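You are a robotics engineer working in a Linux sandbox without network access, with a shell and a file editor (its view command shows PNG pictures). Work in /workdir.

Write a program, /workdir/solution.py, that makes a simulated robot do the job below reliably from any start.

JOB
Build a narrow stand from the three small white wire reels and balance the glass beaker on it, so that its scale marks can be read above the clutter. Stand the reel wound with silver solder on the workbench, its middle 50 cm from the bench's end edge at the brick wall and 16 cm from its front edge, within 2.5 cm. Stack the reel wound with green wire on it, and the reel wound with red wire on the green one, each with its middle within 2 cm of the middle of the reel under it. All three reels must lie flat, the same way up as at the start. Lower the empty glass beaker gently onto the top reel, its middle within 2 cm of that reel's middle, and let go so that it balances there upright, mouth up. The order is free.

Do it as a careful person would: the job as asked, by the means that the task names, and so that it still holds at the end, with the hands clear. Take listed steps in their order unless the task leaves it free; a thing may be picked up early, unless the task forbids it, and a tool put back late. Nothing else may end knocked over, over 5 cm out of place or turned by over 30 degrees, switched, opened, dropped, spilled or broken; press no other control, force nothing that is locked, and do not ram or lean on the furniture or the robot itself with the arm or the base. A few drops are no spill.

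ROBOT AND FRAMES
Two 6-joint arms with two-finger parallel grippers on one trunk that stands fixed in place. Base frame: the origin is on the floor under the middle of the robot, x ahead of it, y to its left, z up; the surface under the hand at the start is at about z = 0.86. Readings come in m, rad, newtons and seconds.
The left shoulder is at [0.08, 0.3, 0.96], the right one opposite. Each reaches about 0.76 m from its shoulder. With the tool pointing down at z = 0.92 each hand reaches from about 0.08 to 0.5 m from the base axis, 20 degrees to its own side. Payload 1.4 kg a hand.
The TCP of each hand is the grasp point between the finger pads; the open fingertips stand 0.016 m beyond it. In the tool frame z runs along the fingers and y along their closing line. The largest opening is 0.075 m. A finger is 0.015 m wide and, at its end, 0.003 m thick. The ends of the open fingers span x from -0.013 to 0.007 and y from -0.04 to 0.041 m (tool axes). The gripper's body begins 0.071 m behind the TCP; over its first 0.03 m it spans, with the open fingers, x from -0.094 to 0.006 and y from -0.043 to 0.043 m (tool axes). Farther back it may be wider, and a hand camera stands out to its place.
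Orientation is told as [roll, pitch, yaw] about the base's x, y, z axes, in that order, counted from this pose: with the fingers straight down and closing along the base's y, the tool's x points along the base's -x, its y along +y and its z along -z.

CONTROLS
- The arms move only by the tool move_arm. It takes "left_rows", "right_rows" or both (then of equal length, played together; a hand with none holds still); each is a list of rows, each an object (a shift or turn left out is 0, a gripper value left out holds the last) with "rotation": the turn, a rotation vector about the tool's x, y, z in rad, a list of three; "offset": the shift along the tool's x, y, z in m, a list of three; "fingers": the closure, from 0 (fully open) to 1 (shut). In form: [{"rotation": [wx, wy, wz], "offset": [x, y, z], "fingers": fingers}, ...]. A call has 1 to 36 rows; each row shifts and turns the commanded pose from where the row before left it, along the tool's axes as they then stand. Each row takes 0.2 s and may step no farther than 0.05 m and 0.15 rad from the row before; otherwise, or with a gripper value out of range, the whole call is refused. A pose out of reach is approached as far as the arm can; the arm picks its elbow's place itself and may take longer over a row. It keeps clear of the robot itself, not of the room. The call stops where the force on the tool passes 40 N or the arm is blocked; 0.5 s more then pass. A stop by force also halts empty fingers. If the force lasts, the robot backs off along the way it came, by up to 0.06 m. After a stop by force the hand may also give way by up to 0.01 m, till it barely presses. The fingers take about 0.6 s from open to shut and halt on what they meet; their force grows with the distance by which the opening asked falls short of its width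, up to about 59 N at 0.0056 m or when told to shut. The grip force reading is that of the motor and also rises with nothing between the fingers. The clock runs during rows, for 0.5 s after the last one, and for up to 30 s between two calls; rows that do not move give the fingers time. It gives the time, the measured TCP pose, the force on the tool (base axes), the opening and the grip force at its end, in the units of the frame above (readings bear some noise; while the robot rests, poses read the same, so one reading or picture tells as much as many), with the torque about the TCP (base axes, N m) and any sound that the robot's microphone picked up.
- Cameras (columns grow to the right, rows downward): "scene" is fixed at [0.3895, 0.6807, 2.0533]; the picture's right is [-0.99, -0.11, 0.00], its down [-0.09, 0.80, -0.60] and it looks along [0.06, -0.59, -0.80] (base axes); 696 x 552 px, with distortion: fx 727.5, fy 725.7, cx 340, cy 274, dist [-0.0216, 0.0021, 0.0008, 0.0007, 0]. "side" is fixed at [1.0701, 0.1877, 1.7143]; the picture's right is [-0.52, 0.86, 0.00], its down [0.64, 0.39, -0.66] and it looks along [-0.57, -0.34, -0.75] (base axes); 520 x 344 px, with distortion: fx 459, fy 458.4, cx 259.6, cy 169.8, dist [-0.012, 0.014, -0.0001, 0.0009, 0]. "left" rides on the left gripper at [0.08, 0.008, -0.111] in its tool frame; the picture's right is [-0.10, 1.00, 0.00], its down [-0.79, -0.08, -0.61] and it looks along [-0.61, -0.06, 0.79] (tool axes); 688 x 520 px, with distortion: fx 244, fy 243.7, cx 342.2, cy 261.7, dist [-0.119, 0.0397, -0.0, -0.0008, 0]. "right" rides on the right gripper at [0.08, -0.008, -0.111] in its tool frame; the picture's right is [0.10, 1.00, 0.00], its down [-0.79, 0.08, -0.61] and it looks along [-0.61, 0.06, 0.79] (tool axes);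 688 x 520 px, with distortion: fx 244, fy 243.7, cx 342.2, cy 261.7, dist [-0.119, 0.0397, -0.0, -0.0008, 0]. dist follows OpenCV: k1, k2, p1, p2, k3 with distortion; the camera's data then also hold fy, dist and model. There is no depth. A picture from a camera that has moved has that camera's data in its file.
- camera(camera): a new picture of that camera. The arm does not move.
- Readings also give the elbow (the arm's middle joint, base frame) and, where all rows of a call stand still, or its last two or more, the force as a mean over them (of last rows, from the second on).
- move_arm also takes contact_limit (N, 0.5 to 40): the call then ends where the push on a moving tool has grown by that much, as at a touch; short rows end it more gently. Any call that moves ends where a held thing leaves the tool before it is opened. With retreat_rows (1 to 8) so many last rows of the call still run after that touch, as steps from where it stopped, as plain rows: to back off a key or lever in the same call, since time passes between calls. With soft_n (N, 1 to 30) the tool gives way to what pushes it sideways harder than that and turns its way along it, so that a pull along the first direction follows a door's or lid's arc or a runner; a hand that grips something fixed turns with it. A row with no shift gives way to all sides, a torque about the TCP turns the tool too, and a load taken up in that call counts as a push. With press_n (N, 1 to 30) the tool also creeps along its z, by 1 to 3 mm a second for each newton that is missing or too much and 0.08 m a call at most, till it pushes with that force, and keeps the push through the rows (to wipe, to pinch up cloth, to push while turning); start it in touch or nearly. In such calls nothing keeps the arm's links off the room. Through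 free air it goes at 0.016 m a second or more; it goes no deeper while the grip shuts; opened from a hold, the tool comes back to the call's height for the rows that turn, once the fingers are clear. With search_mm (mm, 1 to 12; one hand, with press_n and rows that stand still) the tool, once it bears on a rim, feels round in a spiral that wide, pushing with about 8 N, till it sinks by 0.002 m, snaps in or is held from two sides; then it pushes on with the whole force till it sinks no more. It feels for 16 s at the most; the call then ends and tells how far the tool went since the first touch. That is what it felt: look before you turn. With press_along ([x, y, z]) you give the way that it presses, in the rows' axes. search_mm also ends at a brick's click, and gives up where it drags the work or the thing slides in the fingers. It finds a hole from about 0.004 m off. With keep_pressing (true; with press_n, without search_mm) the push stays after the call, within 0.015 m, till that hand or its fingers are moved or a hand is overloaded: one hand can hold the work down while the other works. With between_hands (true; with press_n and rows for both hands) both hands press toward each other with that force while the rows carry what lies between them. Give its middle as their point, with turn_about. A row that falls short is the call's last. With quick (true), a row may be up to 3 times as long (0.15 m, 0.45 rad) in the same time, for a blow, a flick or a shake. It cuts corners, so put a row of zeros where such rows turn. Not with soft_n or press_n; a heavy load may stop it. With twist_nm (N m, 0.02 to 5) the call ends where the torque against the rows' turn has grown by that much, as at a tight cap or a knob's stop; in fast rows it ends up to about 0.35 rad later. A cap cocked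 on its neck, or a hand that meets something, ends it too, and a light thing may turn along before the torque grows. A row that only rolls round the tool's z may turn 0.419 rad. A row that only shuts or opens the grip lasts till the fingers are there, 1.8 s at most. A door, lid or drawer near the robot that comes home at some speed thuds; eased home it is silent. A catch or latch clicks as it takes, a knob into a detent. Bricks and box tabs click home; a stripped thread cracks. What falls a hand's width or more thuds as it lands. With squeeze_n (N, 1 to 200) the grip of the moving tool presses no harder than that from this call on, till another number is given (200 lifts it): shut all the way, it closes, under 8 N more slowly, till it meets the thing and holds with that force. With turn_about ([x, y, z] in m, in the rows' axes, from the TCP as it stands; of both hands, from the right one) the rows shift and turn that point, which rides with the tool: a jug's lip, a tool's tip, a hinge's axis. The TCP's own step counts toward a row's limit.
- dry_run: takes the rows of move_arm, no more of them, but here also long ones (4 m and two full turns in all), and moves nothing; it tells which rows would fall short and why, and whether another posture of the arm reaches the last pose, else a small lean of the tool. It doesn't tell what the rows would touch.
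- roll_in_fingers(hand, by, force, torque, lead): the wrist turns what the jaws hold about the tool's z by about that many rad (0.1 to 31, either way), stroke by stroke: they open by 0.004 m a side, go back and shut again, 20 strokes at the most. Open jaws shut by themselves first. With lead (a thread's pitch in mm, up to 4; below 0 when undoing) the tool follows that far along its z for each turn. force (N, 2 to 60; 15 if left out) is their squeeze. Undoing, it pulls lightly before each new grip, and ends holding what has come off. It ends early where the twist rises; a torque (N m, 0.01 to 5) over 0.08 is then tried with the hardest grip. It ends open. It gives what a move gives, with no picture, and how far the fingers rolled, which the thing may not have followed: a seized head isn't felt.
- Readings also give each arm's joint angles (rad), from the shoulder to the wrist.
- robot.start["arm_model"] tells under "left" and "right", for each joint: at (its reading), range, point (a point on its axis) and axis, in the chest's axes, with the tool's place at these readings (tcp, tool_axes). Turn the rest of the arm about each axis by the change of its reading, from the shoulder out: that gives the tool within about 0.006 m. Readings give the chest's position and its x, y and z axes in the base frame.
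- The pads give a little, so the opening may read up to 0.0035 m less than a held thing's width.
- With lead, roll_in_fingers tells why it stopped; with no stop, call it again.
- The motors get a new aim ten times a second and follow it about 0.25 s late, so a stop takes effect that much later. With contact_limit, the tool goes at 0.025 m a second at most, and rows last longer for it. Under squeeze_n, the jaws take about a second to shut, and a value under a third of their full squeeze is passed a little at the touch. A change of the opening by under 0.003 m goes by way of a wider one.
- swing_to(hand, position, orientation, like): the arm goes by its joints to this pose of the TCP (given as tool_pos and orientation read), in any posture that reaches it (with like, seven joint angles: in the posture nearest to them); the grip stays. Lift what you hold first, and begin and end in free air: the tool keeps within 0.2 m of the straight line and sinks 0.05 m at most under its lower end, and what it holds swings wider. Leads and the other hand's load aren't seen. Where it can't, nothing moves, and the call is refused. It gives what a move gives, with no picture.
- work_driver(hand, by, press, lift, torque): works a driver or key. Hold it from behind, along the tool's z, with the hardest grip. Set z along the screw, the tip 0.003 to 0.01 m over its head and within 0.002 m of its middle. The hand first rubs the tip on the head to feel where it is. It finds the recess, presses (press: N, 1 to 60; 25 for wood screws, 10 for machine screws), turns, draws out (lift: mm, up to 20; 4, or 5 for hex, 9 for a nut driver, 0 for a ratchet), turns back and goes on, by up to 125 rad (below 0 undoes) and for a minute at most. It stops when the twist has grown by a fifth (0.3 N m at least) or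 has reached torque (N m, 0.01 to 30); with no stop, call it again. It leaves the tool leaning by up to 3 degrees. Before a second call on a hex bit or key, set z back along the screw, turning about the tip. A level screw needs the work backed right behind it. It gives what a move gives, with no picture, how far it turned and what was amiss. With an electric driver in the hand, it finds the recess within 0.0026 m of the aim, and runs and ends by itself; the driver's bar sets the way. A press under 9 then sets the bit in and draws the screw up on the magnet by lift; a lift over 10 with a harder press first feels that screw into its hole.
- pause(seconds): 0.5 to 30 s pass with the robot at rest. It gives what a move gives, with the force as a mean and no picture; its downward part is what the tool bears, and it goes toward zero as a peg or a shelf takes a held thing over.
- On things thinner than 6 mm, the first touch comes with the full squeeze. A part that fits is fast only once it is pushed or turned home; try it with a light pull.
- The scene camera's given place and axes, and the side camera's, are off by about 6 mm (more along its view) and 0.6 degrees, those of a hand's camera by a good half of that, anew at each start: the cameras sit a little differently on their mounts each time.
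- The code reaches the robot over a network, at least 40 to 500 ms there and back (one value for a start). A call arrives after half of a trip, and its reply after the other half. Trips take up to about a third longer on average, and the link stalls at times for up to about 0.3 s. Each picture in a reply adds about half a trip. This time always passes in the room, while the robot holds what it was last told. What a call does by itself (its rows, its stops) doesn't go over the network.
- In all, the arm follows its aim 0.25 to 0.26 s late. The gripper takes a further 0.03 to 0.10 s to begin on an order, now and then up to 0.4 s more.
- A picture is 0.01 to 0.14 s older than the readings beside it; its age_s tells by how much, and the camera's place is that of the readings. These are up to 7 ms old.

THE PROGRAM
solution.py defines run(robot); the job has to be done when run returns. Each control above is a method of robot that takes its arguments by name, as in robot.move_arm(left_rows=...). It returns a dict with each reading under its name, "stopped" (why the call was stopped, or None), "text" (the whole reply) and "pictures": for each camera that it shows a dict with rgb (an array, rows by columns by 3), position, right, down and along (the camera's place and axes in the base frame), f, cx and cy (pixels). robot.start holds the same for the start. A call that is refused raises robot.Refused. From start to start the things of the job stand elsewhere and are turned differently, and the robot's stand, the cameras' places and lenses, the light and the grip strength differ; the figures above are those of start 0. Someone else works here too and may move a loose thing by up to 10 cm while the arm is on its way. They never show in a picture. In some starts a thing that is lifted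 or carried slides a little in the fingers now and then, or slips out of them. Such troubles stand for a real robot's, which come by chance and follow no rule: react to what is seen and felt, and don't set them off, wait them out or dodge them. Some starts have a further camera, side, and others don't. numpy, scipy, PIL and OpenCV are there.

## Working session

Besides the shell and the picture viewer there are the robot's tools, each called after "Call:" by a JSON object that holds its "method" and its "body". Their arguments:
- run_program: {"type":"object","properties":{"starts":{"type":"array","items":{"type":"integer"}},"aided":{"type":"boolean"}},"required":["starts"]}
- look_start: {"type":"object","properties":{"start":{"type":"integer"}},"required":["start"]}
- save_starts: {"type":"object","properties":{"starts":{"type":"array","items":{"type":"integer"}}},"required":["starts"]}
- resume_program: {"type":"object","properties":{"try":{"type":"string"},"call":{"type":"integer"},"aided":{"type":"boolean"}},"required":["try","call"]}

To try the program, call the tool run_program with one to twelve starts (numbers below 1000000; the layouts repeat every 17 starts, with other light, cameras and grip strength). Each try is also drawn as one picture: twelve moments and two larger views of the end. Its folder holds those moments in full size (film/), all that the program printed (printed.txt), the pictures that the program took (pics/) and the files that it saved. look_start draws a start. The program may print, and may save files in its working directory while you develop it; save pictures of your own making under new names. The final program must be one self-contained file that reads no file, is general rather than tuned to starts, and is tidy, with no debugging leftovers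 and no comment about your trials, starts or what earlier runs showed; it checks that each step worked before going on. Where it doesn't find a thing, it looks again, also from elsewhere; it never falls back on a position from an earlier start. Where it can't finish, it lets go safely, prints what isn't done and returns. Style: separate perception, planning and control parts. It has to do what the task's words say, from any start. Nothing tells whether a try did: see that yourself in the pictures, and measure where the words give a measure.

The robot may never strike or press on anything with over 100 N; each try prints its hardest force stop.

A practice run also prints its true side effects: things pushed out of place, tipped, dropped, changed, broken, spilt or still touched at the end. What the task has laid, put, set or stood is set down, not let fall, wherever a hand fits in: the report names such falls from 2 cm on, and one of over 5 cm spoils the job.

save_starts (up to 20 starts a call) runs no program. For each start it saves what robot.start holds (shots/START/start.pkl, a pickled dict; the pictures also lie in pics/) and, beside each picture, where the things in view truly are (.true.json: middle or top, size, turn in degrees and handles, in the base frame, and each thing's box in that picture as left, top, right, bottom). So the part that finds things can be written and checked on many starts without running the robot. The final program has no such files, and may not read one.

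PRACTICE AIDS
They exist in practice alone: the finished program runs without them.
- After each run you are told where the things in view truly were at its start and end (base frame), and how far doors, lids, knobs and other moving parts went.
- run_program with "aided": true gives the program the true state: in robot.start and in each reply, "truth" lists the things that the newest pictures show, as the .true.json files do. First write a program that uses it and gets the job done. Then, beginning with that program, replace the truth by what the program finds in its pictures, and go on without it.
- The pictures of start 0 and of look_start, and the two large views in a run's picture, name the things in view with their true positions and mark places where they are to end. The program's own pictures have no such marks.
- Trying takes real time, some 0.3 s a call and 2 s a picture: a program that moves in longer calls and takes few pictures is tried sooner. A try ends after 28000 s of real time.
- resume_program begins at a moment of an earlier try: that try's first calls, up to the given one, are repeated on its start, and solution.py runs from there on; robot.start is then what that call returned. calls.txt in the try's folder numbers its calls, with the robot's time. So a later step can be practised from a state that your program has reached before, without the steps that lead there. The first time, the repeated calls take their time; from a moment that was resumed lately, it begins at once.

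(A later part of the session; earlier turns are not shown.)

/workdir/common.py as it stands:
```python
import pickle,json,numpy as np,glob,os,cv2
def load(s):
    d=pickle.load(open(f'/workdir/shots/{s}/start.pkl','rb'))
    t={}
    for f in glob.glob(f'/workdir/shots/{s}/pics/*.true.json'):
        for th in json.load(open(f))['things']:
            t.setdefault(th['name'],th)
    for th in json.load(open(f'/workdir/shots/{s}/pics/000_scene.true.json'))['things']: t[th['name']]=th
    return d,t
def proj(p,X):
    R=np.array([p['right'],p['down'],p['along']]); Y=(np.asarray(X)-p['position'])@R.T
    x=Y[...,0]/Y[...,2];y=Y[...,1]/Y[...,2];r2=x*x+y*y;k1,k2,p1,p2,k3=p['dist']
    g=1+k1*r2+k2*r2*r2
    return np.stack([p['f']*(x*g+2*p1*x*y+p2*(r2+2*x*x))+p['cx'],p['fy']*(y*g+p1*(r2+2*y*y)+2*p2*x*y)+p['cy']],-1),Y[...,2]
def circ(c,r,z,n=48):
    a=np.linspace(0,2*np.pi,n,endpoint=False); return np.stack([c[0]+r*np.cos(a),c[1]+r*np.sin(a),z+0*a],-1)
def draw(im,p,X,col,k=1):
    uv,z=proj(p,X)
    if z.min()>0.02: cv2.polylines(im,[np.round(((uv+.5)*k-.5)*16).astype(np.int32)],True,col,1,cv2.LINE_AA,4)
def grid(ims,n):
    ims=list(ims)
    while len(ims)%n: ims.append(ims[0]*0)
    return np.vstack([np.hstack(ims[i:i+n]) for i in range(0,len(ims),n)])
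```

Call:
{"method": "run_program", "body": {"starts": [12,6,3,16], "aided": true}}

```text
start 12: the program ran to its end; ended at 422 s after 294 calls; force stops 0; side effects: none; picture: runs/010_start12/film.png
truly, at the start (base frame, m): solder reel middle [0.56, -0.24, 0.874], turned -90.0 degrees; workbench right end top [0.53, -0.27, 0.86], turned -90.0 degrees; green wire reel middle [0.47, -0.268, 0.874], turned 139.0 degrees; red wire reel middle [0.472, 0.059, 0.874], turned -96.0 degrees; lab beaker middle [0.461, 0.165, 0.907], turned -95.0 degrees; vice jaw middle [0.295, -0.47, 0.93], slid to 0.0 (shut 0.0, open 0.08); parts scale tare button middle [0.629, -0.365, 0.879], slid to -0.0 (shut 0.0, open 0.002); vice screw bar middle [0.22, -0.47, 0.906], turned to 0.0 degrees (shut 0.0, open 200.0); control cable middle [0.667, 0.373, 0.863]; hook down button middle [0.642, 0.47, 0.903], slid to -0.0 (shut 0.0, open 0.003); connector box middle [0.702, 0.291, 0.88], turned -85.0 degrees; cell tester middle [0.665, -0.145, 0.871], turned -90.0 degrees; test button middle [0.685, -0.172, 0.884], slid to -0.0 (shut 0.0, open 0.003); hook up button middle [0.642, 0.5, 0.903], slid to -0.0 (shut 0.0, open 0.003); parts scale middle [0.715, -0.31, 0.869], turned -90.0 degrees; solder coil middle [0.723, 0.295, 0.917], turned -118.0 degrees
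truly, at the end (base frame, m): solder reel middle [0.506, -0.096, 0.874], turned -71.0 degrees; workbench right end top [0.53, -0.27, 0.86], turned -90.0 degrees; green wire reel middle [0.503, -0.096, 0.902], turned 159.0 degrees; red wire reel middle [0.502, -0.092, 0.93], turned -129.0 degrees; lab beaker middle [0.505, -0.091, 0.991], turned -119.0 degrees; vice jaw middle [0.295, -0.47, 0.93], slid to 0.0 (shut 0.0, open 0.08); vice screw bar middle [0.22, -0.47, 0.906], turned to 0.0 degrees (shut 0.0, open 200.0); parts scale tare button middle [0.629, -0.365, 0.879], slid to -0.0 (shut 0.0, open 0.002); hook down button middle [0.642, 0.47, 0.903], slid to -0.0 (shut 0.0, open 0.003); control cable middle [0.667, 0.373, 0.863]; hook up button middle [0.642, 0.5, 0.903], slid to -0.0 (shut 0.0, open 0.003); test button middle [0.685, -0.172, 0.884], slid to -0.0 (shut 0.0, open 0.003); cell tester middle [0.665, -0.145, 0.871], turned -90.0 degrees; connector box middle [0.702, 0.291, 0.88], turned -85.0 degrees; speed dial middle [0.677, 0.475, 0.907], turned to -0.0 degrees (shut -60.0, open 60.0)
truly, parts that move: vice jaw slides from 0 (shut) to 80 (open) mm: 0 at the start, 0 to 0 on the way, 0 at the end; parts scale tare button slides from 0 (shut) to 2 (open) mm: -0 at the start, -0 to -0 on the way, -0 at the end; vice screw bar turns from 0 (shut) to 200 (open) degrees: 0 at the start, 0 to 0 on the way, 0 at the end; hook down button slides from 0 (shut) to 3 (open) mm: -0 at the start, -0 to -0 on the way, -0 at the end; test button slides from 0 (shut) to 3 (open) mm: -0 at the start, -0 to -0 on the way, -0 at the end; hook up button slides from 0 (shut) to 3 (open) mm: -0 at the start, -0 to -0 on the way, -0 at the end; hoist line slides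 from -44 (shut) to 69 (open) mm: 0 at the start, 0 to 0 on the way, 0 at the end; crane hook turns from -100 (shut) to 100 (open) degrees: -0 at the start, -0 to -0 on the way, -0 at the end
Done: the three reels are stacked and the beaker stands on them.
calls 294 time 420.9 cpu 67

start 6: the program ran to its end; ended at 536 s after 414 calls; force stops 0; side effects: none; picture: runs/010_start6/film.png
truly, at the start (base frame, m): solder reel middle [0.638, -0.201, 0.874], turned -11.0 degrees; workbench right end top [0.63, -0.22, 0.86], turned -90.0 degrees; green wire reel middle [0.548, -0.217, 0.874], turned -44.0 degrees; red wire reel middle [0.548, 0.112, 0.874], turned -172.0 degrees; lab beaker middle [0.598, 0.256, 0.907], turned -145.0 degrees; vice jaw middle [0.395, -0.42, 0.93], slid to 0.0 (shut 0.0, open 0.08); vice screw bar middle [0.32, -0.42, 0.906], turned to 0.0 degrees (shut 0.0, open 200.0); parts scale tare button middle [0.729, -0.315, 0.879], slid to -0.0 (shut 0.0, open 0.002); control cable middle [0.767, 0.423, 0.863]; cell tester middle [0.765, -0.095, 0.871], turned -90.0 degrees; connector box middle [0.802, 0.341, 0.88], turned -85.0 degrees; hook down button middle [0.742, 0.52, 0.903], slid to -0.0 (shut 0.0, open 0.003); test button middle [0.785, -0.122, 0.884], slid to -0.0 (shut 0.0, open 0.003); copper wire coil middle [0.753, 0.082, 0.862], turned 90.0 degrees; brass wire coil middle [0.73, 0.044, 0.862], turned 130.0 degrees; hook up button middle [0.742, 0.55, 0.903], slid to -0.0 (shut 0.0, open 0.003)
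truly, at the end (base frame, m): solder reel middle [0.601, -0.051, 0.874], turned 15.0 degrees; workbench right end top [0.63, -0.22, 0.86], turned -90.0 degrees; green wire reel middle [0.596, -0.053, 0.902], turned 24.0 degrees; red wire reel middle [0.592, -0.055, 0.93], turned 160.0 degrees; lab beaker middle [0.592, -0.054, 0.991], turned -173.0 degrees; vice screw bar middle [0.32, -0.42, 0.906], turned to 0.0 degrees (shut 0.0, open 200.0); vice jaw middle [0.395, -0.42, 0.93], slid to 0.0 (shut 0.0, open 0.08)
truly, parts that move: vice jaw slides from 0 (shut) to 80 (open) mm: 0 at the start, 0 to 0 on the way, 0 at the end; vice screw bar turns from 0 (shut) to 200 (open) degrees: 0 at the start, 0 to 0 on the way, 0 at the end; parts scale tare button slides from 0 (shut) to 2 (open) mm: -0 at the start, -0 to -0 on the way, -0 at the end; hook down button slides from 0 (shut) to 3 (open) mm: -0 at the start, -0 to -0 on the way, -0 at the end; test button slides from 0 (shut) to 3 (open) mm: -0 at the start, -0 to -0 on the way, -0 at the end; hook up button slides from 0 (shut) to 3 (open) mm: -0 at the start, -0 to -0 on the way, -0 at the end; hoist line slides from -44 (shut) to 69 (open) mm: 0 at the start, 0 to 0 on the way, 0 at the end; crane boom turns from 0 (shut) to 360 (open) degrees: -0 at the start, -0 to -0 on the way, -0 at the end
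Looking again: the solder reel is no longer where it was.
Looking again: the green reel is not where it was put.
Stopped: the beaker is not seen on the stack. Not in place: beaker.
calls 414 time 536.0 cpu 90

start 3: the program ran to its end; ended at 140 s after 75 calls; force stops 0; side effects: none; picture: runs/010_start3/film.png
truly, at the start (base frame, m): solder reel middle [0.594, -0.329, 0.874], turned 50.0 degrees; workbench right end top [0.58, -0.32, 0.86], turned -90.0 degrees; green wire reel middle [0.504, -0.323, 0.874], turned 135.0 degrees; red wire reel middle [0.526, 0.039, 0.874], turned -177.0 degrees; lab beaker middle [0.692, 0.07, 0.907], turned 163.0 degrees; vice jaw middle [0.345, -0.52, 0.93], slid to 0.0 (shut 0.0, open 0.08); vice screw bar middle [0.27, -0.52, 0.906], turned to 0.0 degrees (shut 0.0, open 200.0); parts scale tare button middle [0.679, -0.415, 0.879], slid to -0.0 (shut 0.0, open 0.002); hook down button middle [0.692, 0.42, 0.903], slid to -0.0 (shut 0.0, open 0.003); control cable middle [0.717, 0.323, 0.863]; hook up button middle [0.692, 0.45, 0.903], slid to -0.0 (shut 0.0, open 0.003); cell tester middle [0.715, -0.195, 0.871], turned -90.0 degrees; test button middle [0.735, -0.222, 0.884], slid to -0.0 (shut 0.0, open 0.003); speed dial middle [0.727, 0.425, 0.907], turned to -0.0 degrees (shut -60.0, open 60.0); swing right button middle [0.692, 0.494, 0.903], slid to -0.0 (shut 0.0, open 0.003); crane controller middle [0.708, 0.472, 0.88], turned -90.0 degrees
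truly, at the end (base frame, m): solder reel middle [0.594, -0.329, 0.874], turned 50.0 degrees; workbench right end top [0.58, -0.32, 0.86], turned -90.0 degrees; green wire reel middle [0.504, -0.323, 0.874], turned 135.0 degrees; red wire reel middle [0.526, 0.039, 0.874], turned -177.0 degrees; lab beaker middle [0.692, 0.07, 0.907], turned 163.0 degrees; vice jaw middle [0.345, -0.52, 0.93], slid to 0.0 (shut 0.0, open 0.08); vice screw bar middle [0.27, -0.52, 0.906], turned to 0.0 degrees (shut 0.0, open 200.0); parts scale tare button middle [0.679, -0.415, 0.879], slid to -0.0 (shut 0.0, open 0.002); hook down button middle [0.692, 0.42, 0.903], slid to -0.0 (shut 0.0, open 0.003); hook up button middle [0.692, 0.45, 0.903], slid to -0.0 (shut 0.0, open 0.003)
truly, parts that move: vice jaw slides from 0 (shut) to 80 (open) mm: 0 at the start, 0 to 0 on the way, 0 at the end; vice screw bar turns from 0 (shut) to 200 (open) degrees: 0 at the start, 0 to 0 on the way, 0 at the end; parts scale tare button slides from 0 (shut) to 2 (open) mm: -0 at the start, -0 to -0 on the way, -0 at the end; hook down button slides from 0 (shut) to 3 (open) mm: -0 at the start, -0 to -0 on the way, -0 at the end; hook up button slides from 0 (shut) to 3 (open) mm: -0 at the start, -0 to -0 on the way, -0 at the end; test button slides from 0 (shut) to 3 (open) mm: -0 at the start, -0 to -0 on the way, -0 at the end; speed dial turns from -60 (shut) to 60 (open) degrees: -0 at the start, -0 to -0 on the way, -0 at the end; swing right button slides from 0 (shut) to 3 (open) mm: -0 at the start, -0 to -0 on the way, -0 at the end
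Looking again: the solder reel is no longer where it was.
Stopped: no hand can bring the solder reel to its place. Not in place: solder reel, green reel, red reel, beaker.
calls 75 time 140.0 cpu 47

start 16: the program ran to its end; ended at 729 s after 393 calls; force stops 0; side effects: none; picture: runs/010_start16/film.png
truly, at the start (base frame, m): solder reel middle [0.597, -0.324, 0.874], turned 170.0 degrees; workbench right end top [0.58, -0.32, 0.86], turned -90.0 degrees; green wire reel middle [0.494, -0.295, 0.874], turned -57.0 degrees; red wire reel middle [0.51, 0.088, 0.874], turned -3.0 degrees; lab beaker middle [0.535, 0.003, 0.907], turned -94.0 degrees; vice jaw middle [0.345, -0.52, 0.93], slid to 0.0 (shut 0.0, open 0.08); vice screw bar middle [0.27, -0.52, 0.906], turned to 0.0 degrees (shut 0.0, open 200.0); parts scale tare button middle [0.679, -0.415, 0.879], slid to -0.0 (shut 0.0, open 0.002); hook down button middle [0.692, 0.42, 0.903], slid to -0.0 (shut 0.0, open 0.003); control cable middle [0.717, 0.323, 0.863]; hook up button middle [0.692, 0.45, 0.903], slid to -0.0 (shut 0.0, open 0.003); cell tester middle [0.715, -0.195, 0.871], turned -90.0 degrees; test button middle [0.735, -0.222, 0.884], slid to -0.0 (shut 0.0, open 0.003); swing right button middle [0.692, 0.494, 0.903], slid to -0.0 (shut 0.0, open 0.003); speed dial middle [0.727, 0.425, 0.907], turned to -0.0 degrees (shut -60.0, open 60.0); crane controller middle [0.708, 0.472, 0.88], turned -90.0 degrees
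truly, at the end (base frame, m): solder reel middle [0.554, -0.15, 0.874], turned -171.0 degrees; workbench right end top [0.58, -0.32, 0.86], turned -90.0 degrees; green wire reel middle [0.558, -0.148, 0.902], turned -41.0 degrees; red wire reel middle [0.51, 0.088, 0.874], turned -3.0 degrees; lab beaker middle [0.535, 0.003, 0.907], turned -94.0 degrees; vice jaw middle [0.345, -0.52, 0.93], slid to 0.0 (shut 0.0, open 0.08); vice screw bar middle [0.27, -0.52, 0.906], turned to 0.0 degrees (shut 0.0, open 200.0); parts scale tare button middle [0.679, -0.415, 0.879], slid to -0.0 (shut 0.0, open 0.002); hook down button middle [0.692, 0.42, 0.903], slid to -0.0 (shut 0.0, open 0.003)
truly, parts that move: vice jaw slides from 0 (shut) to 80 (open) mm: 0 at the start, 0 to 0 on the way, 0 at the end; vice screw bar turns from 0 (shut) to 200 (open) degrees: 0 at the start, 0 to 0 on the way, 0 at the end; parts scale tare button slides from 0 (shut) to 2 (open) mm: -0 at the start, -0 to -0 on the way, -0 at the end; hook down button slides from 0 (shut) to 3 (open) mm: -0 at the start, -0 to -0 on the way, -0 at the end; hook up button slides from 0 (shut) to 3 (open) mm: -0 at the start, -0 to -0 on the way, -0 at the end; test button slides from 0 (shut) to 3 (open) mm: -0 at the start, -0 to -0 on the way, -0 at the end; swing right button slides from 0 (shut) to 3 (open) mm: -0 at the start, -0 to -0 on the way, -0 at the end; speed dial turns from -60 (shut) to 60 (open) degrees: -0 at the start, -0 to -0 on the way, -0 at the end
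Looking again: the beaker is no longer where it was.
Looking again: the beaker is no longer where it was.
Looking again: the beaker is no longer where it was.
Looking again: the beaker is no longer where it was.
Looking again: the beaker is no longer where it was.
Looking again: the beaker is no longer where it was.
Looking again: the beaker is no longer where it was.
Looking again: the beaker is no longer where it was.
Looking again: the beaker is no longer where it was.
Looking again: the beaker is no longer where it was.
Looking again: the beaker is no longer where it was.
Looking again: the beaker is no longer where it was.
Looking again: the beaker is no longer where it was.
Looking again: the beaker is no longer where it was.
Looking again: the beaker is no longer where it was.
Looking again: the beaker is no longer where it was.
Looking again: the beaker is no longer where it was.
Looking again: the beaker is no longer where it was.
Stopped: too many carries went wrong. Not in place: red reel, beaker.
calls 393 time 728.7 cpu 195
```

```bash
cd /workdir; ls; wc -l src/*.py; cat build.sh; cat dev_tail.py; cat lg.sh; cat show.py
```

```text
build.sh
common.py
dev_tail.py
lg.sh
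pics
probe_lib.py
runs
shots
show.py
sol.py
solution.py
src
start0
t_bench.py
t_cal.py
t_col.py
t_find.py
t_hand.py
t_plan.py
t_reg.py
t_tip.py
   72 src/00_head.py
   98 src/10_view.py
   90 src/11_bench.py
  268 src/12_things.py
   67 src/13_fixed.py
   95 src/20_reach.py
  207 src/21_routes.py
  100 src/30_arm.py
  106 src/31_hand.py
  170 src/32_transfer.py
  196 src/40_job.py
 1469 total
#!/bin/bash
cd /workdir; cat src/[0-9]*.py > sol.py; [ "$1" = run ] && cat sol.py dev_tail.py > solution.py; [ "$1" = final ] && cp sol.py solution.py; true


# ---- development only: logging against truth ----
import time as _time, pickle as _pickle, traceback as _tb
_N={SOLDER:'solder reel',GREEN:'green wire reel',RED:'red wire reel',BEAKER:'lab beaker'}
_S={'n':0,'t':0,'truth':{},'fits':[],'depth':0}
_f=None
def _log(*a):
    print(f"[{_S['n']} {_S['t']:.0f}]",*a,file=_f,flush=True)
def _mm(v): return np.round(np.asarray(v)*1000,1).tolist()
def _deg(v): return np.round(np.degrees(v),1).tolist()
class _Robot:
    def __init__(s,r): s.r=r; s.start=r.start; s.Refused=r.Refused; s.note(r.start)
    def note(s,r):
        if _S['n']>900 or _time.time()-_S.setdefault('t0',_time.time())>2400: raise RuntimeError('dev cap')
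        _S['t']=r.get('time',_S['t'])
        for t in r.get('truth') or []:
            if 'centre' in t: _S['truth'][t['name']]=t
    def camera(s,**k):
        r=s.r.camera(**k); _S['n']+=1; s.note(r); _S['cam']=k['camera']; _S['pic']=_S['n']; return r
    def move_arm(s,**k):
        r=s.r.move_arm(**k); _S['n']+=1; s.note(r); _S['last']=r
        if r['stopped'] or 'sound' in r['text'].lower() or 'heard' in r['text'].lower(): _log('REPLY',r['stopped'],[l for l in r['text'].splitlines() if not l.startswith(('left_','right_','chest','time'))])
        return r
def _true(th):
    t=_S['truth'].get(_N[th])
    return None if t is None else (np.array([*t['centre'][:2],t['foot_top_z'][0]]),t['tilt'])
def _wrap(owner,name,after=None,before=None):
    f=getattr(owner,name) if owner else globals()[name]
    def g(*a,**k):
        if before: before(*a,**k)
        r=f(*a,**k)
        if after: after(r,*a,**k)
        return r
    if owner: setattr(owner,name,g)
    else: globals()[name]=g
def _fit(r,view,th,foot,axis,loose,covered=False,nudges=()):
    if view.focal[0]>300: return
    spread=len(nudges)
    t=_true(th)
    _S['fits'].append((_S['pic'],_S['cam'],view.origin,view.axes,th.name,foot,axis,loose,covered,r.foot,r.axis,r.match,t))
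    _log('   fit',th.name[:3],'m%.2f'%r.match,'d',_mm(r.foot-foot),'ax',_deg(r.axis[:2]),*(('err',_mm(r.foot-t[0]),'z',_mm(t[0][2]-BENCH_Z),'tilt',t[1]) if t else ()),'wide'*bool(spread))
def _play(r,s,rows,**k):
    _log('  mv',s.side[0],len(rows),_mm(s.position),'lead',_mm(s.aim-s.position),_deg(turn_vector(s.aim_axes@s.axes.T)),'F',_S['last'][s.side+'_contact_force'],'w',_mm(s.opening))
def _plan(c,*a):
    _log('PLAN',c.grasp.thing.name,c.grasp.side,_deg(c.grasp.lean),_deg([c.way[0].skew,c.way[-1].skew]),_mm(c.start),_mm(c.end),'%.2f'%c.cost)
_wrap(None,'fit_outline',_fit); _wrap(Arm,'play',_play); _wrap(Job,'next_carry',lambda r,s:_plan(r[0]))
_wrap(None,'lens_shift',lambda r,*a:_log('   lens',None if r is None else _mm(r)))
_wrap(Hand,'level_by',lambda r,s,*a:_log('   twist',s.side[0],_deg(turn_vector(s.twist)),'foot',_mm(r)))
for _c in (Transfer,Job,Arm):
    for _n in ('close_in','take','convey','line_up','put_back','withdraw','touch_down','overview','search','inspect_stack','review'):
        if _n in vars(_c): _wrap(_c,_n,before=lambda s,*a,_n=_n,**k:_log('>'+_n,*[x.name for x in a if isinstance(x,Thing)]))
def _held(r,view,th,foot,axis,loose,*a):
    if loose is FROZEN: _fit(r,view,th,foot,axis,loose)
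_wrap(None,'snap_outline',_held)
def _map(r,s,*a):
    _log('MAP',len(s.stack),[(th.name[:3],_mm((f-_true(th)[0])[:2]) if _true(th) else _mm(f)) for th,f in s.feet.items()],'off',[_mm(h.offset) for h in s.hands.values()],'miss',[_mm(apart(s.feet[t],s.place_of(t)[0])) for t in s.stack])
_wrap(Job,'review',_map); _wrap(Job,'survey',_map)
_wrap(FixedCamera,'spot',lambda r,s,th,*a:r is None and _log('   nospot',s.name,th.name))
def _goal():
    for t in _S['start'].get('truth') or []:
        if t['name']=='workbench right end': return np.array(t.get('top',t.get('centre')))[:2]+[-.03,.17]
_wrap(Job,'survey',lambda r,s:_log('GOAL',_mm(s.goal),[_mm(c.bench.goal[:2]) for c in s.cameras if c.bench],'true',_goal()))
_run=run
_DROP_SIDE=False
def run(robot):
    global _f,print
    import builtins
    _f=open('log.txt','w'); _S['start']=robot.start; t0=_time.process_time()
    def print(*a,**k):
        builtins.print(*a,**k)
        if 'file' not in k: _log('PRINT',*a)
    r=_Robot(robot)
    if _DROP_SIDE: r.start=dict(r.start,pictures={k:v for k,v in r.start['pictures'].items() if k!='side'})
    try: _run(r)
    except Exception: _log(_tb.format_exc()); builtins.print(_tb.format_exc()[-600:])
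    builtins.print('calls',_S['n'],'time',_S['t'],'cpu %.0f'%(_time.process_time()-t0))
    _pickle.dump(_S['fits'],open('fits.pkl','wb'))
#!/bin/bash
# lg.sh run first last [extra grep -v]
grep -v "twist" runs/$1/log.txt | awk -v a=$2 -v b=$3 '{n=substr($1,2)+0} n>=a && n<=b' | sed -e 's/, /,/g' -e 's/\.0\([],]\)/\1/g' | cut -c1-150
import sys,glob,json,pickle
from common import *
from sol import *
T={t.name:t for t in STACK}
def pics_of(run):
    fs=sorted(f for f in glob.glob(run+'/pics/*.png') if not f.split('/')[-1].startswith('000'))
    calls=[int(l.split()[0].rstrip(':.')) for l in open(run+'/calls.txt') if 'camera' in l and l.split()[0].rstrip(':.').isdigit()]
    return dict(zip(calls,fs))
def view_of(f):
    j=json.load(open(f[:-4]+'.json')); j['rgb']=cv2.imread(f)[...,::-1]; return View(j)
def overlay(im,v,th,foot,axis,cov,k,col):
    F=facing(foot,axis,v.origin); pts=outline(th,F@(v.origin-foot),cov)[0]
    for p in v.project(foot+pts@F): cv2.circle(im,tuple(np.round(((p+.5)*k-.5)*16).astype(int)),12,col,-1,cv2.LINE_AA,4)
if __name__=='__main__':
    run=sys.argv[1]; P=pics_of(run); fits=pickle.load(open(run+'/fits.pkl','rb')); ims=[]
    crop=len(sys.argv)>3
    for n in eval(sys.argv[2]):
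        v=view_of(P[n]); k=3 if crop else 1; im=cv2.resize(cv2.imread(P[n]),None,fx=k,fy=k,interpolation=cv2.INTER_CUBIC); c=None
        for f in fits:
            if f[0]==n:
                v.origin,v.axes=f[2],f[3]; overlay(im,v,T[f[4]],f[9],f[10],f[8],k,(255,0,255) if f[11]>.45 else (0,200,255))
                if c is None: c=v.project(f[9]+UP*.014)*k
        if crop:
            c=np.array([688,520]) if c is None else c
            x,y=int(np.clip(c[0]-190,0,im.shape[1]-380)),int(np.clip(c[1]-150,0,im.shape[0]-380)); im=im[y:y+380,x:x+380][::-1,::-1].copy()
        else: im=cv2.resize(im,(688,520))
        cv2.putText(im,str(n),(5,20),0,.7,(0,0,255),2); ims.append(im)
    cv2.imwrite('pics/show.png',grid(ims,min(len(ims),4 if crop else 2)))
```

```bash
cd /workdir; cat src/00_head.py src/10_view.py src/12_things.py
```

```text
"""Stack three wire reels at a marked-off spot of the bench and stand the beaker on them.

Perception  finds the bench's edges and fits outlines of the reels and the beaker to pictures.
Planning    chooses hand, tool lean and a low, clear way over the bench for each carry.
Control     steers the soft arms by their readings and by what the hand cameras see.
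Job         strings the carries together and checks each of them.
"""
from dataclasses import dataclass
from functools import cached_property

import cv2
import numpy as np
from scipy import ndimage, sparse
from scipy.optimize import least_squares
from scipy.sparse.csgraph import dijkstra
from scipy.spatial.transform import Rotation

BENCH_Z = 0.86
FROM_END_EDGE = 0.50
FROM_FRONT_EDGE = 0.16

UP = np.array([0.0, 0.0, 1.0])
TOOL_DOWN = np.diag([-1.0, 1.0, -1.0])


@dataclass(frozen=True)
class Thing:
    name: str
    radius: float
    height: float
    is_reel: bool = True


REEL_RADIUS, REEL_HEIGHT, WINDING_RADIUS, FLANGE = 0.026, 0.028, 0.0207, 0.002
SOLDER = Thing("solder reel", REEL_RADIUS, REEL_HEIGHT)
GREEN = Thing("green reel", REEL_RADIUS, REEL_HEIGHT)
RED = Thing("red reel", REEL_RADIUS, REEL_HEIGHT)
BEAKER = Thing("beaker", radius=0.034, height=0.095, is_reel=False)
STACK = (SOLDER, GREEN, RED, BEAKER)


class Failure(Exception):
    """A step did not work."""


def unit(v):
    return v / np.linalg.norm(v, axis=-1, keepdims=True)


def flat(v):
    """The level part of a vector."""
    return np.array([v[0], v[1], 0.0])


def on_bench(xy, height=0.0):
    xy = np.asarray(xy, float)[..., :2]
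    return np.concatenate([xy, np.full(xy.shape[:-1] + (1,), BENCH_Z + height)], axis=-1)


def apart(a, b):
    """Level distance of two points."""
    return float(np.hypot(a[0] - b[0], a[1] - b[1]))


def turn(vector):
    return Rotation.from_rotvec(vector).as_matrix()


def mesh(*axes):
    return np.stack(np.meshgrid(*axes, indexing="ij"), axis=-1)


# --------------------------------------------------------------------------------------------
# Perception
# --------------------------------------------------------------------------------------------

def sample(image, pixels, outside=0.0):
    """Interpolated image values at an array of (column, row) places."""
    places = pixels.reshape(-1, 2).astype(np.float32)
    padded = np.zeros((-(-len(places) // 1024) * 1024, 2), np.float32)
    padded[:len(places)] = places
    values = cv2.remap(image, padded.reshape(-1, 1024, 2), None, cv2.INTER_LINEAR,
                       borderValue=(outside,) * 4)
    values = values.reshape((len(padded),) + image.shape[2:])[:len(places)]
    return values.reshape(pixels.shape[:-1] + image.shape[2:])


def ramp(values, low, high):
    return np.clip((values - low) / (high - low), 0, 1).astype(np.float32)


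def disc(size):
    return cv2.getStructuringElement(cv2.MORPH_ELLIPSE, (size, size))


class View:
    """A picture, its camera and the cues that are read from it."""

    def __init__(self, picture):
        self.rgb = np.asarray(picture["rgb"], np.float32)
        self.origin = np.array(picture["position"], float)
        axes = np.array([picture["right"], picture["down"], picture["along"]], float).T
        self.axes = Rotation.from_matrix(axes).as_matrix()
        self.focal = np.array([picture["f"], picture.get("fy", picture["f"])])
        self.centre = np.array([picture["cx"], picture["cy"]])
        self.distortion = np.array(picture.get("dist", np.zeros(5)), float)

    def correct(self, shift, rotation):
        """Shift and turn the camera from where it was said to be."""
        self.origin, self.axes = self.origin + shift, rotation @ self.axes
        return self

    def project(self, points):
        return self.pixels((points - self.origin) @ self.axes)

    def pixels(self, local):
        """Pixels of points in the camera's axes; what lies behind it lands far outside."""
        depth = np.maximum(local[..., 2], 1e-3)
        x, y = np.clip(local[..., 0] / depth, -4, 4), np.clip(local[..., 1] / depth, -4, 4)
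        k1, k2, p1, p2, k3 = self.distortion
        r2 = x * x + y * y
        gain = 1 + r2 * (k1 + r2 * (k2 + r2 * k3)) + 2 * (p1 * y + p2 * x)
        return np.stack([x * gain + p2 * r2, y * gain + p1 * r2], -1) * self.focal + self.centre

    def shows(self, pixels, margin=1):
        size = np.array(self.rgb.shape[1::-1])
        return np.all((pixels >= margin) & (pixels <= size - 1 - margin), axis=-1)

    @cached_property
    def colour(self):
        """The picture scaled so that the white bench top is about (1, 1, 1)."""
        pixels = self.project(on_bench(mesh(np.arange(0.4, 0.8, 0.005),
                                            np.arange(-0.5, 0.4, 0.005))))
        seen = sample(self.rgb, pixels)[self.shows(pixels)]
        if len(seen) < 100:
            seen = self.rgb.reshape(-1, 3)
        low, high = np.percentile(seen.min(axis=1), [55, 90])
        white = seen[(seen.min(axis=1) >= low) & (seen.min(axis=1) <= high)].mean(axis=0)
        return self.rgb / np.maximum(white, 1)

    @cached_property
    def grey(self):
        return cv2.GaussianBlur(cv2.cvtColor(self.colour, cv2.COLOR_RGB2GRAY), (0, 0), 0.6)

    @cached_property
    def darkness(self):
        """How much darker than its white surroundings each pixel is."""
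        around = cv2.morphologyEx(self.grey, cv2.MORPH_CLOSE, np.ones((61, 61), np.uint8))
        return 1 - self.grey / np.maximum(around, 0.05)

    @cached_property
    def lines(self):
        """Thin dark lines, as glass shows them."""
        around = cv2.morphologyEx(self.grey, cv2.MORPH_CLOSE, disc(7))
        return ramp(1 - self.grey / np.maximum(around, 0.2), 0.03, 0.25) * ramp(around, 0.25, 0.4)

    @cached_property
    def tint(self):
        """By how much red, green and blue each stand out over the other two."""
        colour = cv2.GaussianBlur(self.colour, (0, 0), 0.7)
        others = np.maximum(np.roll(colour, 1, axis=2), np.roll(colour, 2, axis=2))
        return (colour - others) / (colour.max(axis=2, keepdims=True) + 0.08)

    @cached_property
    def whiteness(self):
        colour = cv2.GaussianBlur(self.colour, (0, 0), 0.7)
        saturation = 1 - colour.min(axis=2) / np.maximum(colour.max(axis=2), 0.05)
        return ramp(self.grey, 0.3, 0.55) * ramp(saturation, 0.35, 0.18)


STEP, DARK_INSIDE, DARK_LINE = range(3)
LEAST_LIKENESS, GOOD_MATCH, SURE_MATCH = 0.1, 0.45, 0.7

# How freely a fit may move a thing toward the eye, across and up (m), and tilt it both ways (rad).
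STANDING = (0.05, 0.05, 0.02, 0.06, 0.06)
LEVEL = (0.05, 0.05, 1e-4, 1e-3, 1e-3)
HELD = (0.01, 1e-4, 0.01, 0.03, 0.01)
FROZEN = (1e-6,) * 5


@dataclass
class Sighting:
    """The middle of a thing's foot, its axis, and the share of its outline that was seen."""
    foot: np.ndarray
    axis: np.ndarray
    match: float


def facing(feet, axis, eye):
    """Frames (axes in rows) of round things: toward the eye, across, and up their axis."""
    toward = eye - feet
    toward = unit(toward - (toward @ axis)[..., None] * axis)
    return np.stack([toward, np.cross(axis, toward), np.broadcast_to(axis, toward.shape)], -2)


def ring(radius, height, degrees):
    radius, height, angle = np.broadcast_arrays(radius, height, np.radians(degrees))
    return np.stack([radius * np.cos(angle), radius * np.sin(angle), height], -1)


def likeness(view, thing, feet, axis):
    """How much the picture looks like the thing standing at each of many places (at most 1)."""
    frames = facing(feet, axis, view.origin)
    eye = np.einsum("nij,nj->ni", frames, view.origin - feet)
    to_camera = (frames @ view.axes).astype(np.float32)
    origins = ((feet - view.origin) @ view.axes).astype(np.float32)[:, None]

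    def read(image, points, outside=0.0):
        return sample(image, view.pixels(points.astype(np.float32) @ to_camera + origins), outside)

    around = np.arange(0, 360, 10.0)
    if not thing.is_reel:
        lines = cv2.GaussianBlur(cv2.dilate(view.lines, disc(3)), (0, 0), 1.0)
        graze = np.degrees(np.arccos(np.minimum(thing.radius / eye[:, :1], 1)))
        sides, heights = graze * np.repeat([-1, 1], 8), np.tile(np.linspace(0.01, 0.08, 8), 2)
        rim, wide, narrow = (read(lines, ring(thing.radius + grow, thing.height, around))
                             for grow in (0.001, 0.010, -0.008))
        wall, beside = (read(lines, ring(thing.radius + grow, heights, sides))
                        for grow in (0.0, 0.008))
        clear = ramp(read(view.darkness, ring(0.02, thing.height, around[::3])), 0.6, 0.35)
        return ((0.7 * (rim - 0.35 * (wide + narrow)).mean(1) + 0.3 * (wall - beside).mean(1))
                * (0.5 + 0.5 * clear.mean(1)))

    angles = np.linspace(-66, 66, 12)
    slope = np.maximum(eye[:, 2:] - thing.height, 0) / np.maximum(eye[:, :1] - thing.radius, 1e-3)
    across, toward = (WINDING_RADIUS * f(np.radians(angles)) for f in (np.sin, np.cos))
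    eaves = np.sqrt(thing.radius ** 2 - across ** 2) - toward
    bare = np.maximum(thing.height - 2 * FLANGE - eaves * slope, 0)
    if thing is SOLDER:
        wire = ramp(view.darkness, 0.15, 0.45) * ramp(view.tint[..., 0], 0.3, 0.15)
        wire *= ramp(view.tint[..., 1], 0.07, 0.02)
        weights = bare * (0.15 + np.abs(across) / WINDING_RADIUS)
    else:
        wire = ramp(view.tint[..., 0 if thing is RED else 1], 0.02, 0.2 if thing is RED else 0.12)
        wire *= ramp(view.darkness, 0.15, 0.4)
        weights = bare
    band = np.mean([read(wire, ring(WINDING_RADIUS, FLANGE + share * bare, angles))
                    for share in (0.25, 0.5, 0.75)], axis=0)
    band = (band * weights).sum(1) / np.maximum(weights.sum(1), 0.03)
    pale = view.whiteness * ramp(view.darkness, 0.45, 0.25) * (1 - wire)
    lid = np.concatenate([ring(0.021, thing.height, around[::2]),
                          ring(0.009, thing.height, around[::6])])
    skirt = np.concatenate([ring(0.028, 0.0, np.linspace(-80, 80, 9)),
                            ring(0.027, 0.012, [-85, 85]), ring(0.027, 0.006, [-85, 85])])
    inner, outer = (read(view.grey, ring(thing.radius + grow, thing.height, around[::2]))
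                    for grow in (-0.003, 0.003))
    rim = ramp(np.abs(inner - outer) / np.maximum(inner, 0.3), 0.01, 0.07).mean(1)
    return (np.sqrt(band) * (0.4 + 0.6 * rim) * read(pale, lid).mean(1) ** 3
            * (1 - read(wire, skirt, 0.5).mean(1)) ** 2)


def hidden_by(points, eye, radius, low, high):
    """Whether an upright solid cylinder stands between points and the eye."""
    rays = eye - points
    rise = np.where(np.abs(rays[:, 2]) < 1e-6, 1e-6, rays[:, 2])
    ends = np.clip(np.sort([(low - points[:, 2]) / rise, (high - points[:, 2]) / rise], 0), 0, 1)
    nearest = -(points[:, :2] * rays[:, :2]).sum(1) / (rays[:, :2] ** 2).sum(1)
    passing = points[:, :2] + np.clip(nearest, *ends)[:, None] * rays[:, :2]
    return (ends[1] > ends[0] + 1e-6) & (np.linalg.norm(passing, axis=1) < radius)


def outline(thing, eye, covered):
    """The visible outline in the thing's facing frame.

    It gives points, the outline's way at each, the kind of edge, a weight and the usual contrast.
    """
    def arc(radius, height, first, last, count, *edge):
        angles = np.linspace(first, last, count)
        return ring(radius, height, angles), ring(1.0, 0.0, angles + 90), *edge

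    def sides(radius, low, high, count, *edge):
        sign = np.repeat([-1.0, 1.0], count)
        graze = np.degrees(np.arccos(min(radius / eye[0], 1)))
        heights = np.tile(np.linspace(low, high, count), 2)
        return ring(radius, heights, sign * graze), sign[:, None] * UP, *edge

    def under_lid(piece):
        shown = ~hidden_by(piece[0], eye, thing.radius + 0.001, eaves, thing.height)
        return piece[0][shown], piece[1][shown], *piece[2:]

    eaves = thing.height - FLANGE
    if thing.is_reel:
        pieces = [arc(thing.radius, eaves, -42, 42, 18, STEP, 1.0, 0.2),
                  under_lid(sides(WINDING_RADIUS, 0.005, eaves - 0.003, 12, DARK_INSIDE, 1.0, 0.2)),
                  under_lid(arc(WINDING_RADIUS, FLANGE, -70, 70, 22, STEP, 1.0, 0.2)),
                  under_lid(arc(thing.radius, FLANGE / 4, -85, 85, 24, DARK_LINE, 0.4, 0.032))]
        if not covered:
            pieces.append(arc(thing.radius, thing.height, 75, 285, 32, STEP, 0.4, 0.032))
    else:
        low = float(ramp((eye[2] - thing.height) / eye[0], 0.6, 0.1))
        pieces = [arc(thing.radius + 0.001, 0.094, 0, 354, 60, DARK_LINE, 1 - 0.8 * low, 0.06 + 0.1 * low),
                  sides(thing.radius, 0.006, 0.045, 18, DARK_INSIDE, 1.0, 0.06),
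                  sides(thing.radius, 0.048, 0.085, 12, STEP, 0.5, 0.06),
                  arc(thing.radius - 0.0015, 0.003, -70, 70, 24, DARK_LINE, 0.6 + 1.2 * low, 0.06 + 0.3 * low),
                  arc(thing.radius - 0.0054, 0.0025, 70, 290, 28, DARK_INSIDE, 0.7 - 0.2 * low, 0.06)]
    points, ways, *edges = zip(*pieces)
    counts = [len(piece) for piece in points]
    return np.concatenate(points), np.concatenate(ways), *(np.repeat(edge, counts) for edge in edges)


def nearest_edges(view, pixels, normals, kinds, reach, length):
    """For outline pixels: how far along their normals the likeliest edge is, and how clear."""
    shifts = np.arange(-reach - 3, reach + 3.1, 0.25)
    lines = pixels[:, None] + shifts[:, None] * normals[:, None]
    sideways = (normals[:, ::-1] * [-1, 1])[:, None]
    profile = np.mean([sample(view.grey, lines + k * length * sideways, np.nan)
                       for k in (-1, -0.5, 0, 0.5, 1)], axis=0)
    level = np.maximum(ndimage.maximum_filter1d(np.nan_to_num(profile), 17, axis=1), 0.35)
    rise = (np.roll(profile, -5, 1) - np.roll(profile, 5, 1)) / level
    dip = (np.minimum(np.roll(profile, -9, 1), np.roll(profile, 9, 1)) - profile) / level
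    answer = np.nan_to_num(np.choose(kinds[:, None], [np.abs(rise), rise, 1.5 * dip]))
    peaks = (answer >= np.roll(answer, 1, 1)) & (answer >= np.roll(answer, -1, 1))
    clear = np.where(peaks & (np.abs(shifts) <= reach), np.maximum(answer, 0), 0)
    best = (np.sqrt(clear) * np.exp(-0.5 * (shifts / reach) ** 2)).argmax(axis=1)
    return shifts[best], clear[np.arange(len(best)), best]


def snap_outline(view, thing, foot, axis, loose, covered=False, nudge=(0.0, 0.0, 0.0)):
    """Draw the thing's outline onto the picture's edges, starting a nudge away from a pose."""
    frame = facing(foot, axis, view.origin)
    stiffness = np.array(loose) ** -2.0

    def pose(change):
        return foot + change[:3] @ frame, unit(axis + change[3:] @ frame[:2])

    def drawn(change, points):
        place, upward = pose(change)
        return view.project(place + points @ facing(place, upward, view.origin))

    change = np.append(frame @ nudge, [0.0, 0.0])
    size = view.focal[0] * thing.radius / np.linalg.norm(foot - view.origin)
    for share in (0.16, 0.12, 0.09, 0.06, 0.04, 0.04):
        place, upward = pose(change)
        eye = facing(place, upward, view.origin) @ (view.origin - place)
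        points, ways, kinds, weights, contrasts = outline(thing, eye, covered)
        pixels = drawn(change, points)
        normals = unit(drawn(change, points + 1e-4 * ways) - pixels + 1e-9)[:, ::-1] * [-1, 1]
        shifts, clear = nearest_edges(view, pixels, normals, kinds, max(share * size, 2), size / 20)
        seen = ramp(clear / contrasts, 0.1 if thing.is_reel else 0.25, 1)
        slopes = np.stack([((drawn(change + step, points) - pixels) * normals).sum(1) / 1e-5
                           for step in np.eye(5) * 1e-5], axis=1)
        gaps = shifts
        for slack in (share * size, 1.0, 0.7, 0.7):
            trusted = slopes.T * weights * seen / (1 + (gaps / slack) ** 2)
            step = np.linalg.solve(trusted @ slopes + np.diag(stiffness),
                                   trusted @ shifts - stiffness * change)
            gaps = shifts - slopes @ step
        change = change + step
    weights = weights * np.where(view.shows(pixels, 4), 1, 0.3)
    match = np.average(seen * ramp(np.abs(gaps), 1.2 + size / 40, 0.4), weights=weights)
    return Sighting(*pose(change), float(match))


def fit_outline(view, thing, foot, axis, loose, covered=False, nudges=()):
    """The best fit of the thing's outline, from starts near a pose and from further nudges."""
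    starts = [np.zeros(3), *(0.004 * view.axes.T[:2]), *(-0.004 * view.axes.T[:2]), *nudges]
    if loose is STANDING:
        starts += [share * (foot - view.origin) for share in (-0.14, -0.07, 0.07, 0.14)]
    return max((snap_outline(view, thing, foot, axis, loose, covered, start) for start in starts),
               key=lambda sighting: (is_sighted(view, thing, sighting), sighting.match))


def reel_by_winding(view, sighting):
    """Which reel the colour of a sighted reel's winding tells."""
    frame = facing(sighting.foot, sighting.axis, view.origin)
    points = ring(WINDING_RADIUS, np.linspace(0.003, 0.025, 23)[:, None], np.linspace(-60, 60, 21))
    points = points.reshape(-1, 3)
    bare = ~hidden_by(points, frame @ (view.origin - sighting.foot), REEL_RADIUS + 0.001,
                      REEL_HEIGHT - FLANGE, REEL_HEIGHT)
    red, green, _ = bare @ sample(view.colour, view.project(sighting.foot + points @ frame))
    redness = (red - green) / max(red + green, 1e-6)
    return RED if redness > 0.13 else GREEN if redness < -0.04 else SOLDER


def is_sighted(view, thing, sighting):
    return sighting.match >= GOOD_MATCH and thing in (BEAKER, reel_by_winding(view, sighting))


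def find_thing(view, thing, feet, loose, tries=3):
    """Scored sightings of the thing upright near the likeliest of many places, the best first."""
    feet = feet[view.shows(view.project(feet + UP * thing.height), 5)]
    if not len(feet):
        return []
    scores = np.concatenate([likeness(view, thing, part, UP)
                             for part in np.array_split(feet, len(feet) // 8000 + 1)])
    pixels = view.project(feet)
    found = []
    for _ in range(tries):
        best = scores.argmax()
        if scores[best] < LEAST_LIKENESS:
            break
        sighting = fit_outline(view, thing, feet[best], UP, loose)
        score = likeness(view, thing, sighting.foot[None], sighting.axis)[0]
        if score >= LEAST_LIKENESS and is_sighted(view, thing, sighting):
            found.append((score * sighting.match ** 2, sighting))
        size = view.focal[0] * thing.radius / np.linalg.norm(feet[best] - view.origin)
        scores[np.linalg.norm(pixels - pixels[best], axis=1) < size / 2] = 0
    return sorted(found, key=lambda pair: -pair[0])


def scatter(spread, lifts=(0.0,), step=0.003):
    """Shifts that fill a level disc, at each of some heights."""
    steps = np.arange(-spread, spread + 1e-6, step)
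    shifts = mesh(steps, steps, np.array(lifts)).reshape(-1, 3)
    return shifts[np.hypot(shifts[:, 0], shifts[:, 1]) <= spread + 1e-6]


FINGERTIPS = np.array([[0.0033, -0.0394, 0.0155], [0.0033, 0.0386, 0.0155]])
FINGER_MIDDLES = np.array([[0.0, -0.043, -0.02], [0.0, 0.043, -0.02]])


def find_fingertip(grey, tip, middle):
    """The pixel of a dark finger's tip near where it should be; None unless it stands out."""
    pixels = mesh(np.arange(grey.shape[0]), np.arange(grey.shape[1]))[..., ::-1]
    labels = ndimage.label(grey < 0.42)[0]
    votes = np.bincount(labels[np.linalg.norm(pixels - middle, axis=-1) < 12], minlength=2)
    finger = pixels[(labels == votes[1:].argmax() + 1) & (np.linalg.norm(pixels - tip, axis=-1) < 40)]
    if not len(finger):
        return None
    ahead = finger @ unit(tip - middle)
    found = finger[ahead > ahead.max() - 3].mean(axis=0)
    around = grey[np.linalg.norm(pixels - found, axis=-1) < 10]
    pointed = 0.12 < np.mean(around < 0.42) and np.mean(around < 0.6) < 0.36
    return found if pointed and np.linalg.norm(found - tip) < 22 else None


def lens_shift(view, grey, position, rotation):
    """How far a hand's camera sits from its given place (tool axes), by the open fingertips."""
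    def drawn(points):
        return view.project(position + points @ rotation.T)

    tips = [find_fingertip(grey, *pair) for pair in zip(drawn(FINGERTIPS), drawn(FINGER_MIDDLES))]
    if any(tip is None for tip in tips):
        return None
    fit = least_squares(lambda shift: (drawn(FINGERTIPS - shift) - tips).ravel(), np.zeros(3))
    return fit.x if np.abs(fit.fun).max() < 2 else None
```

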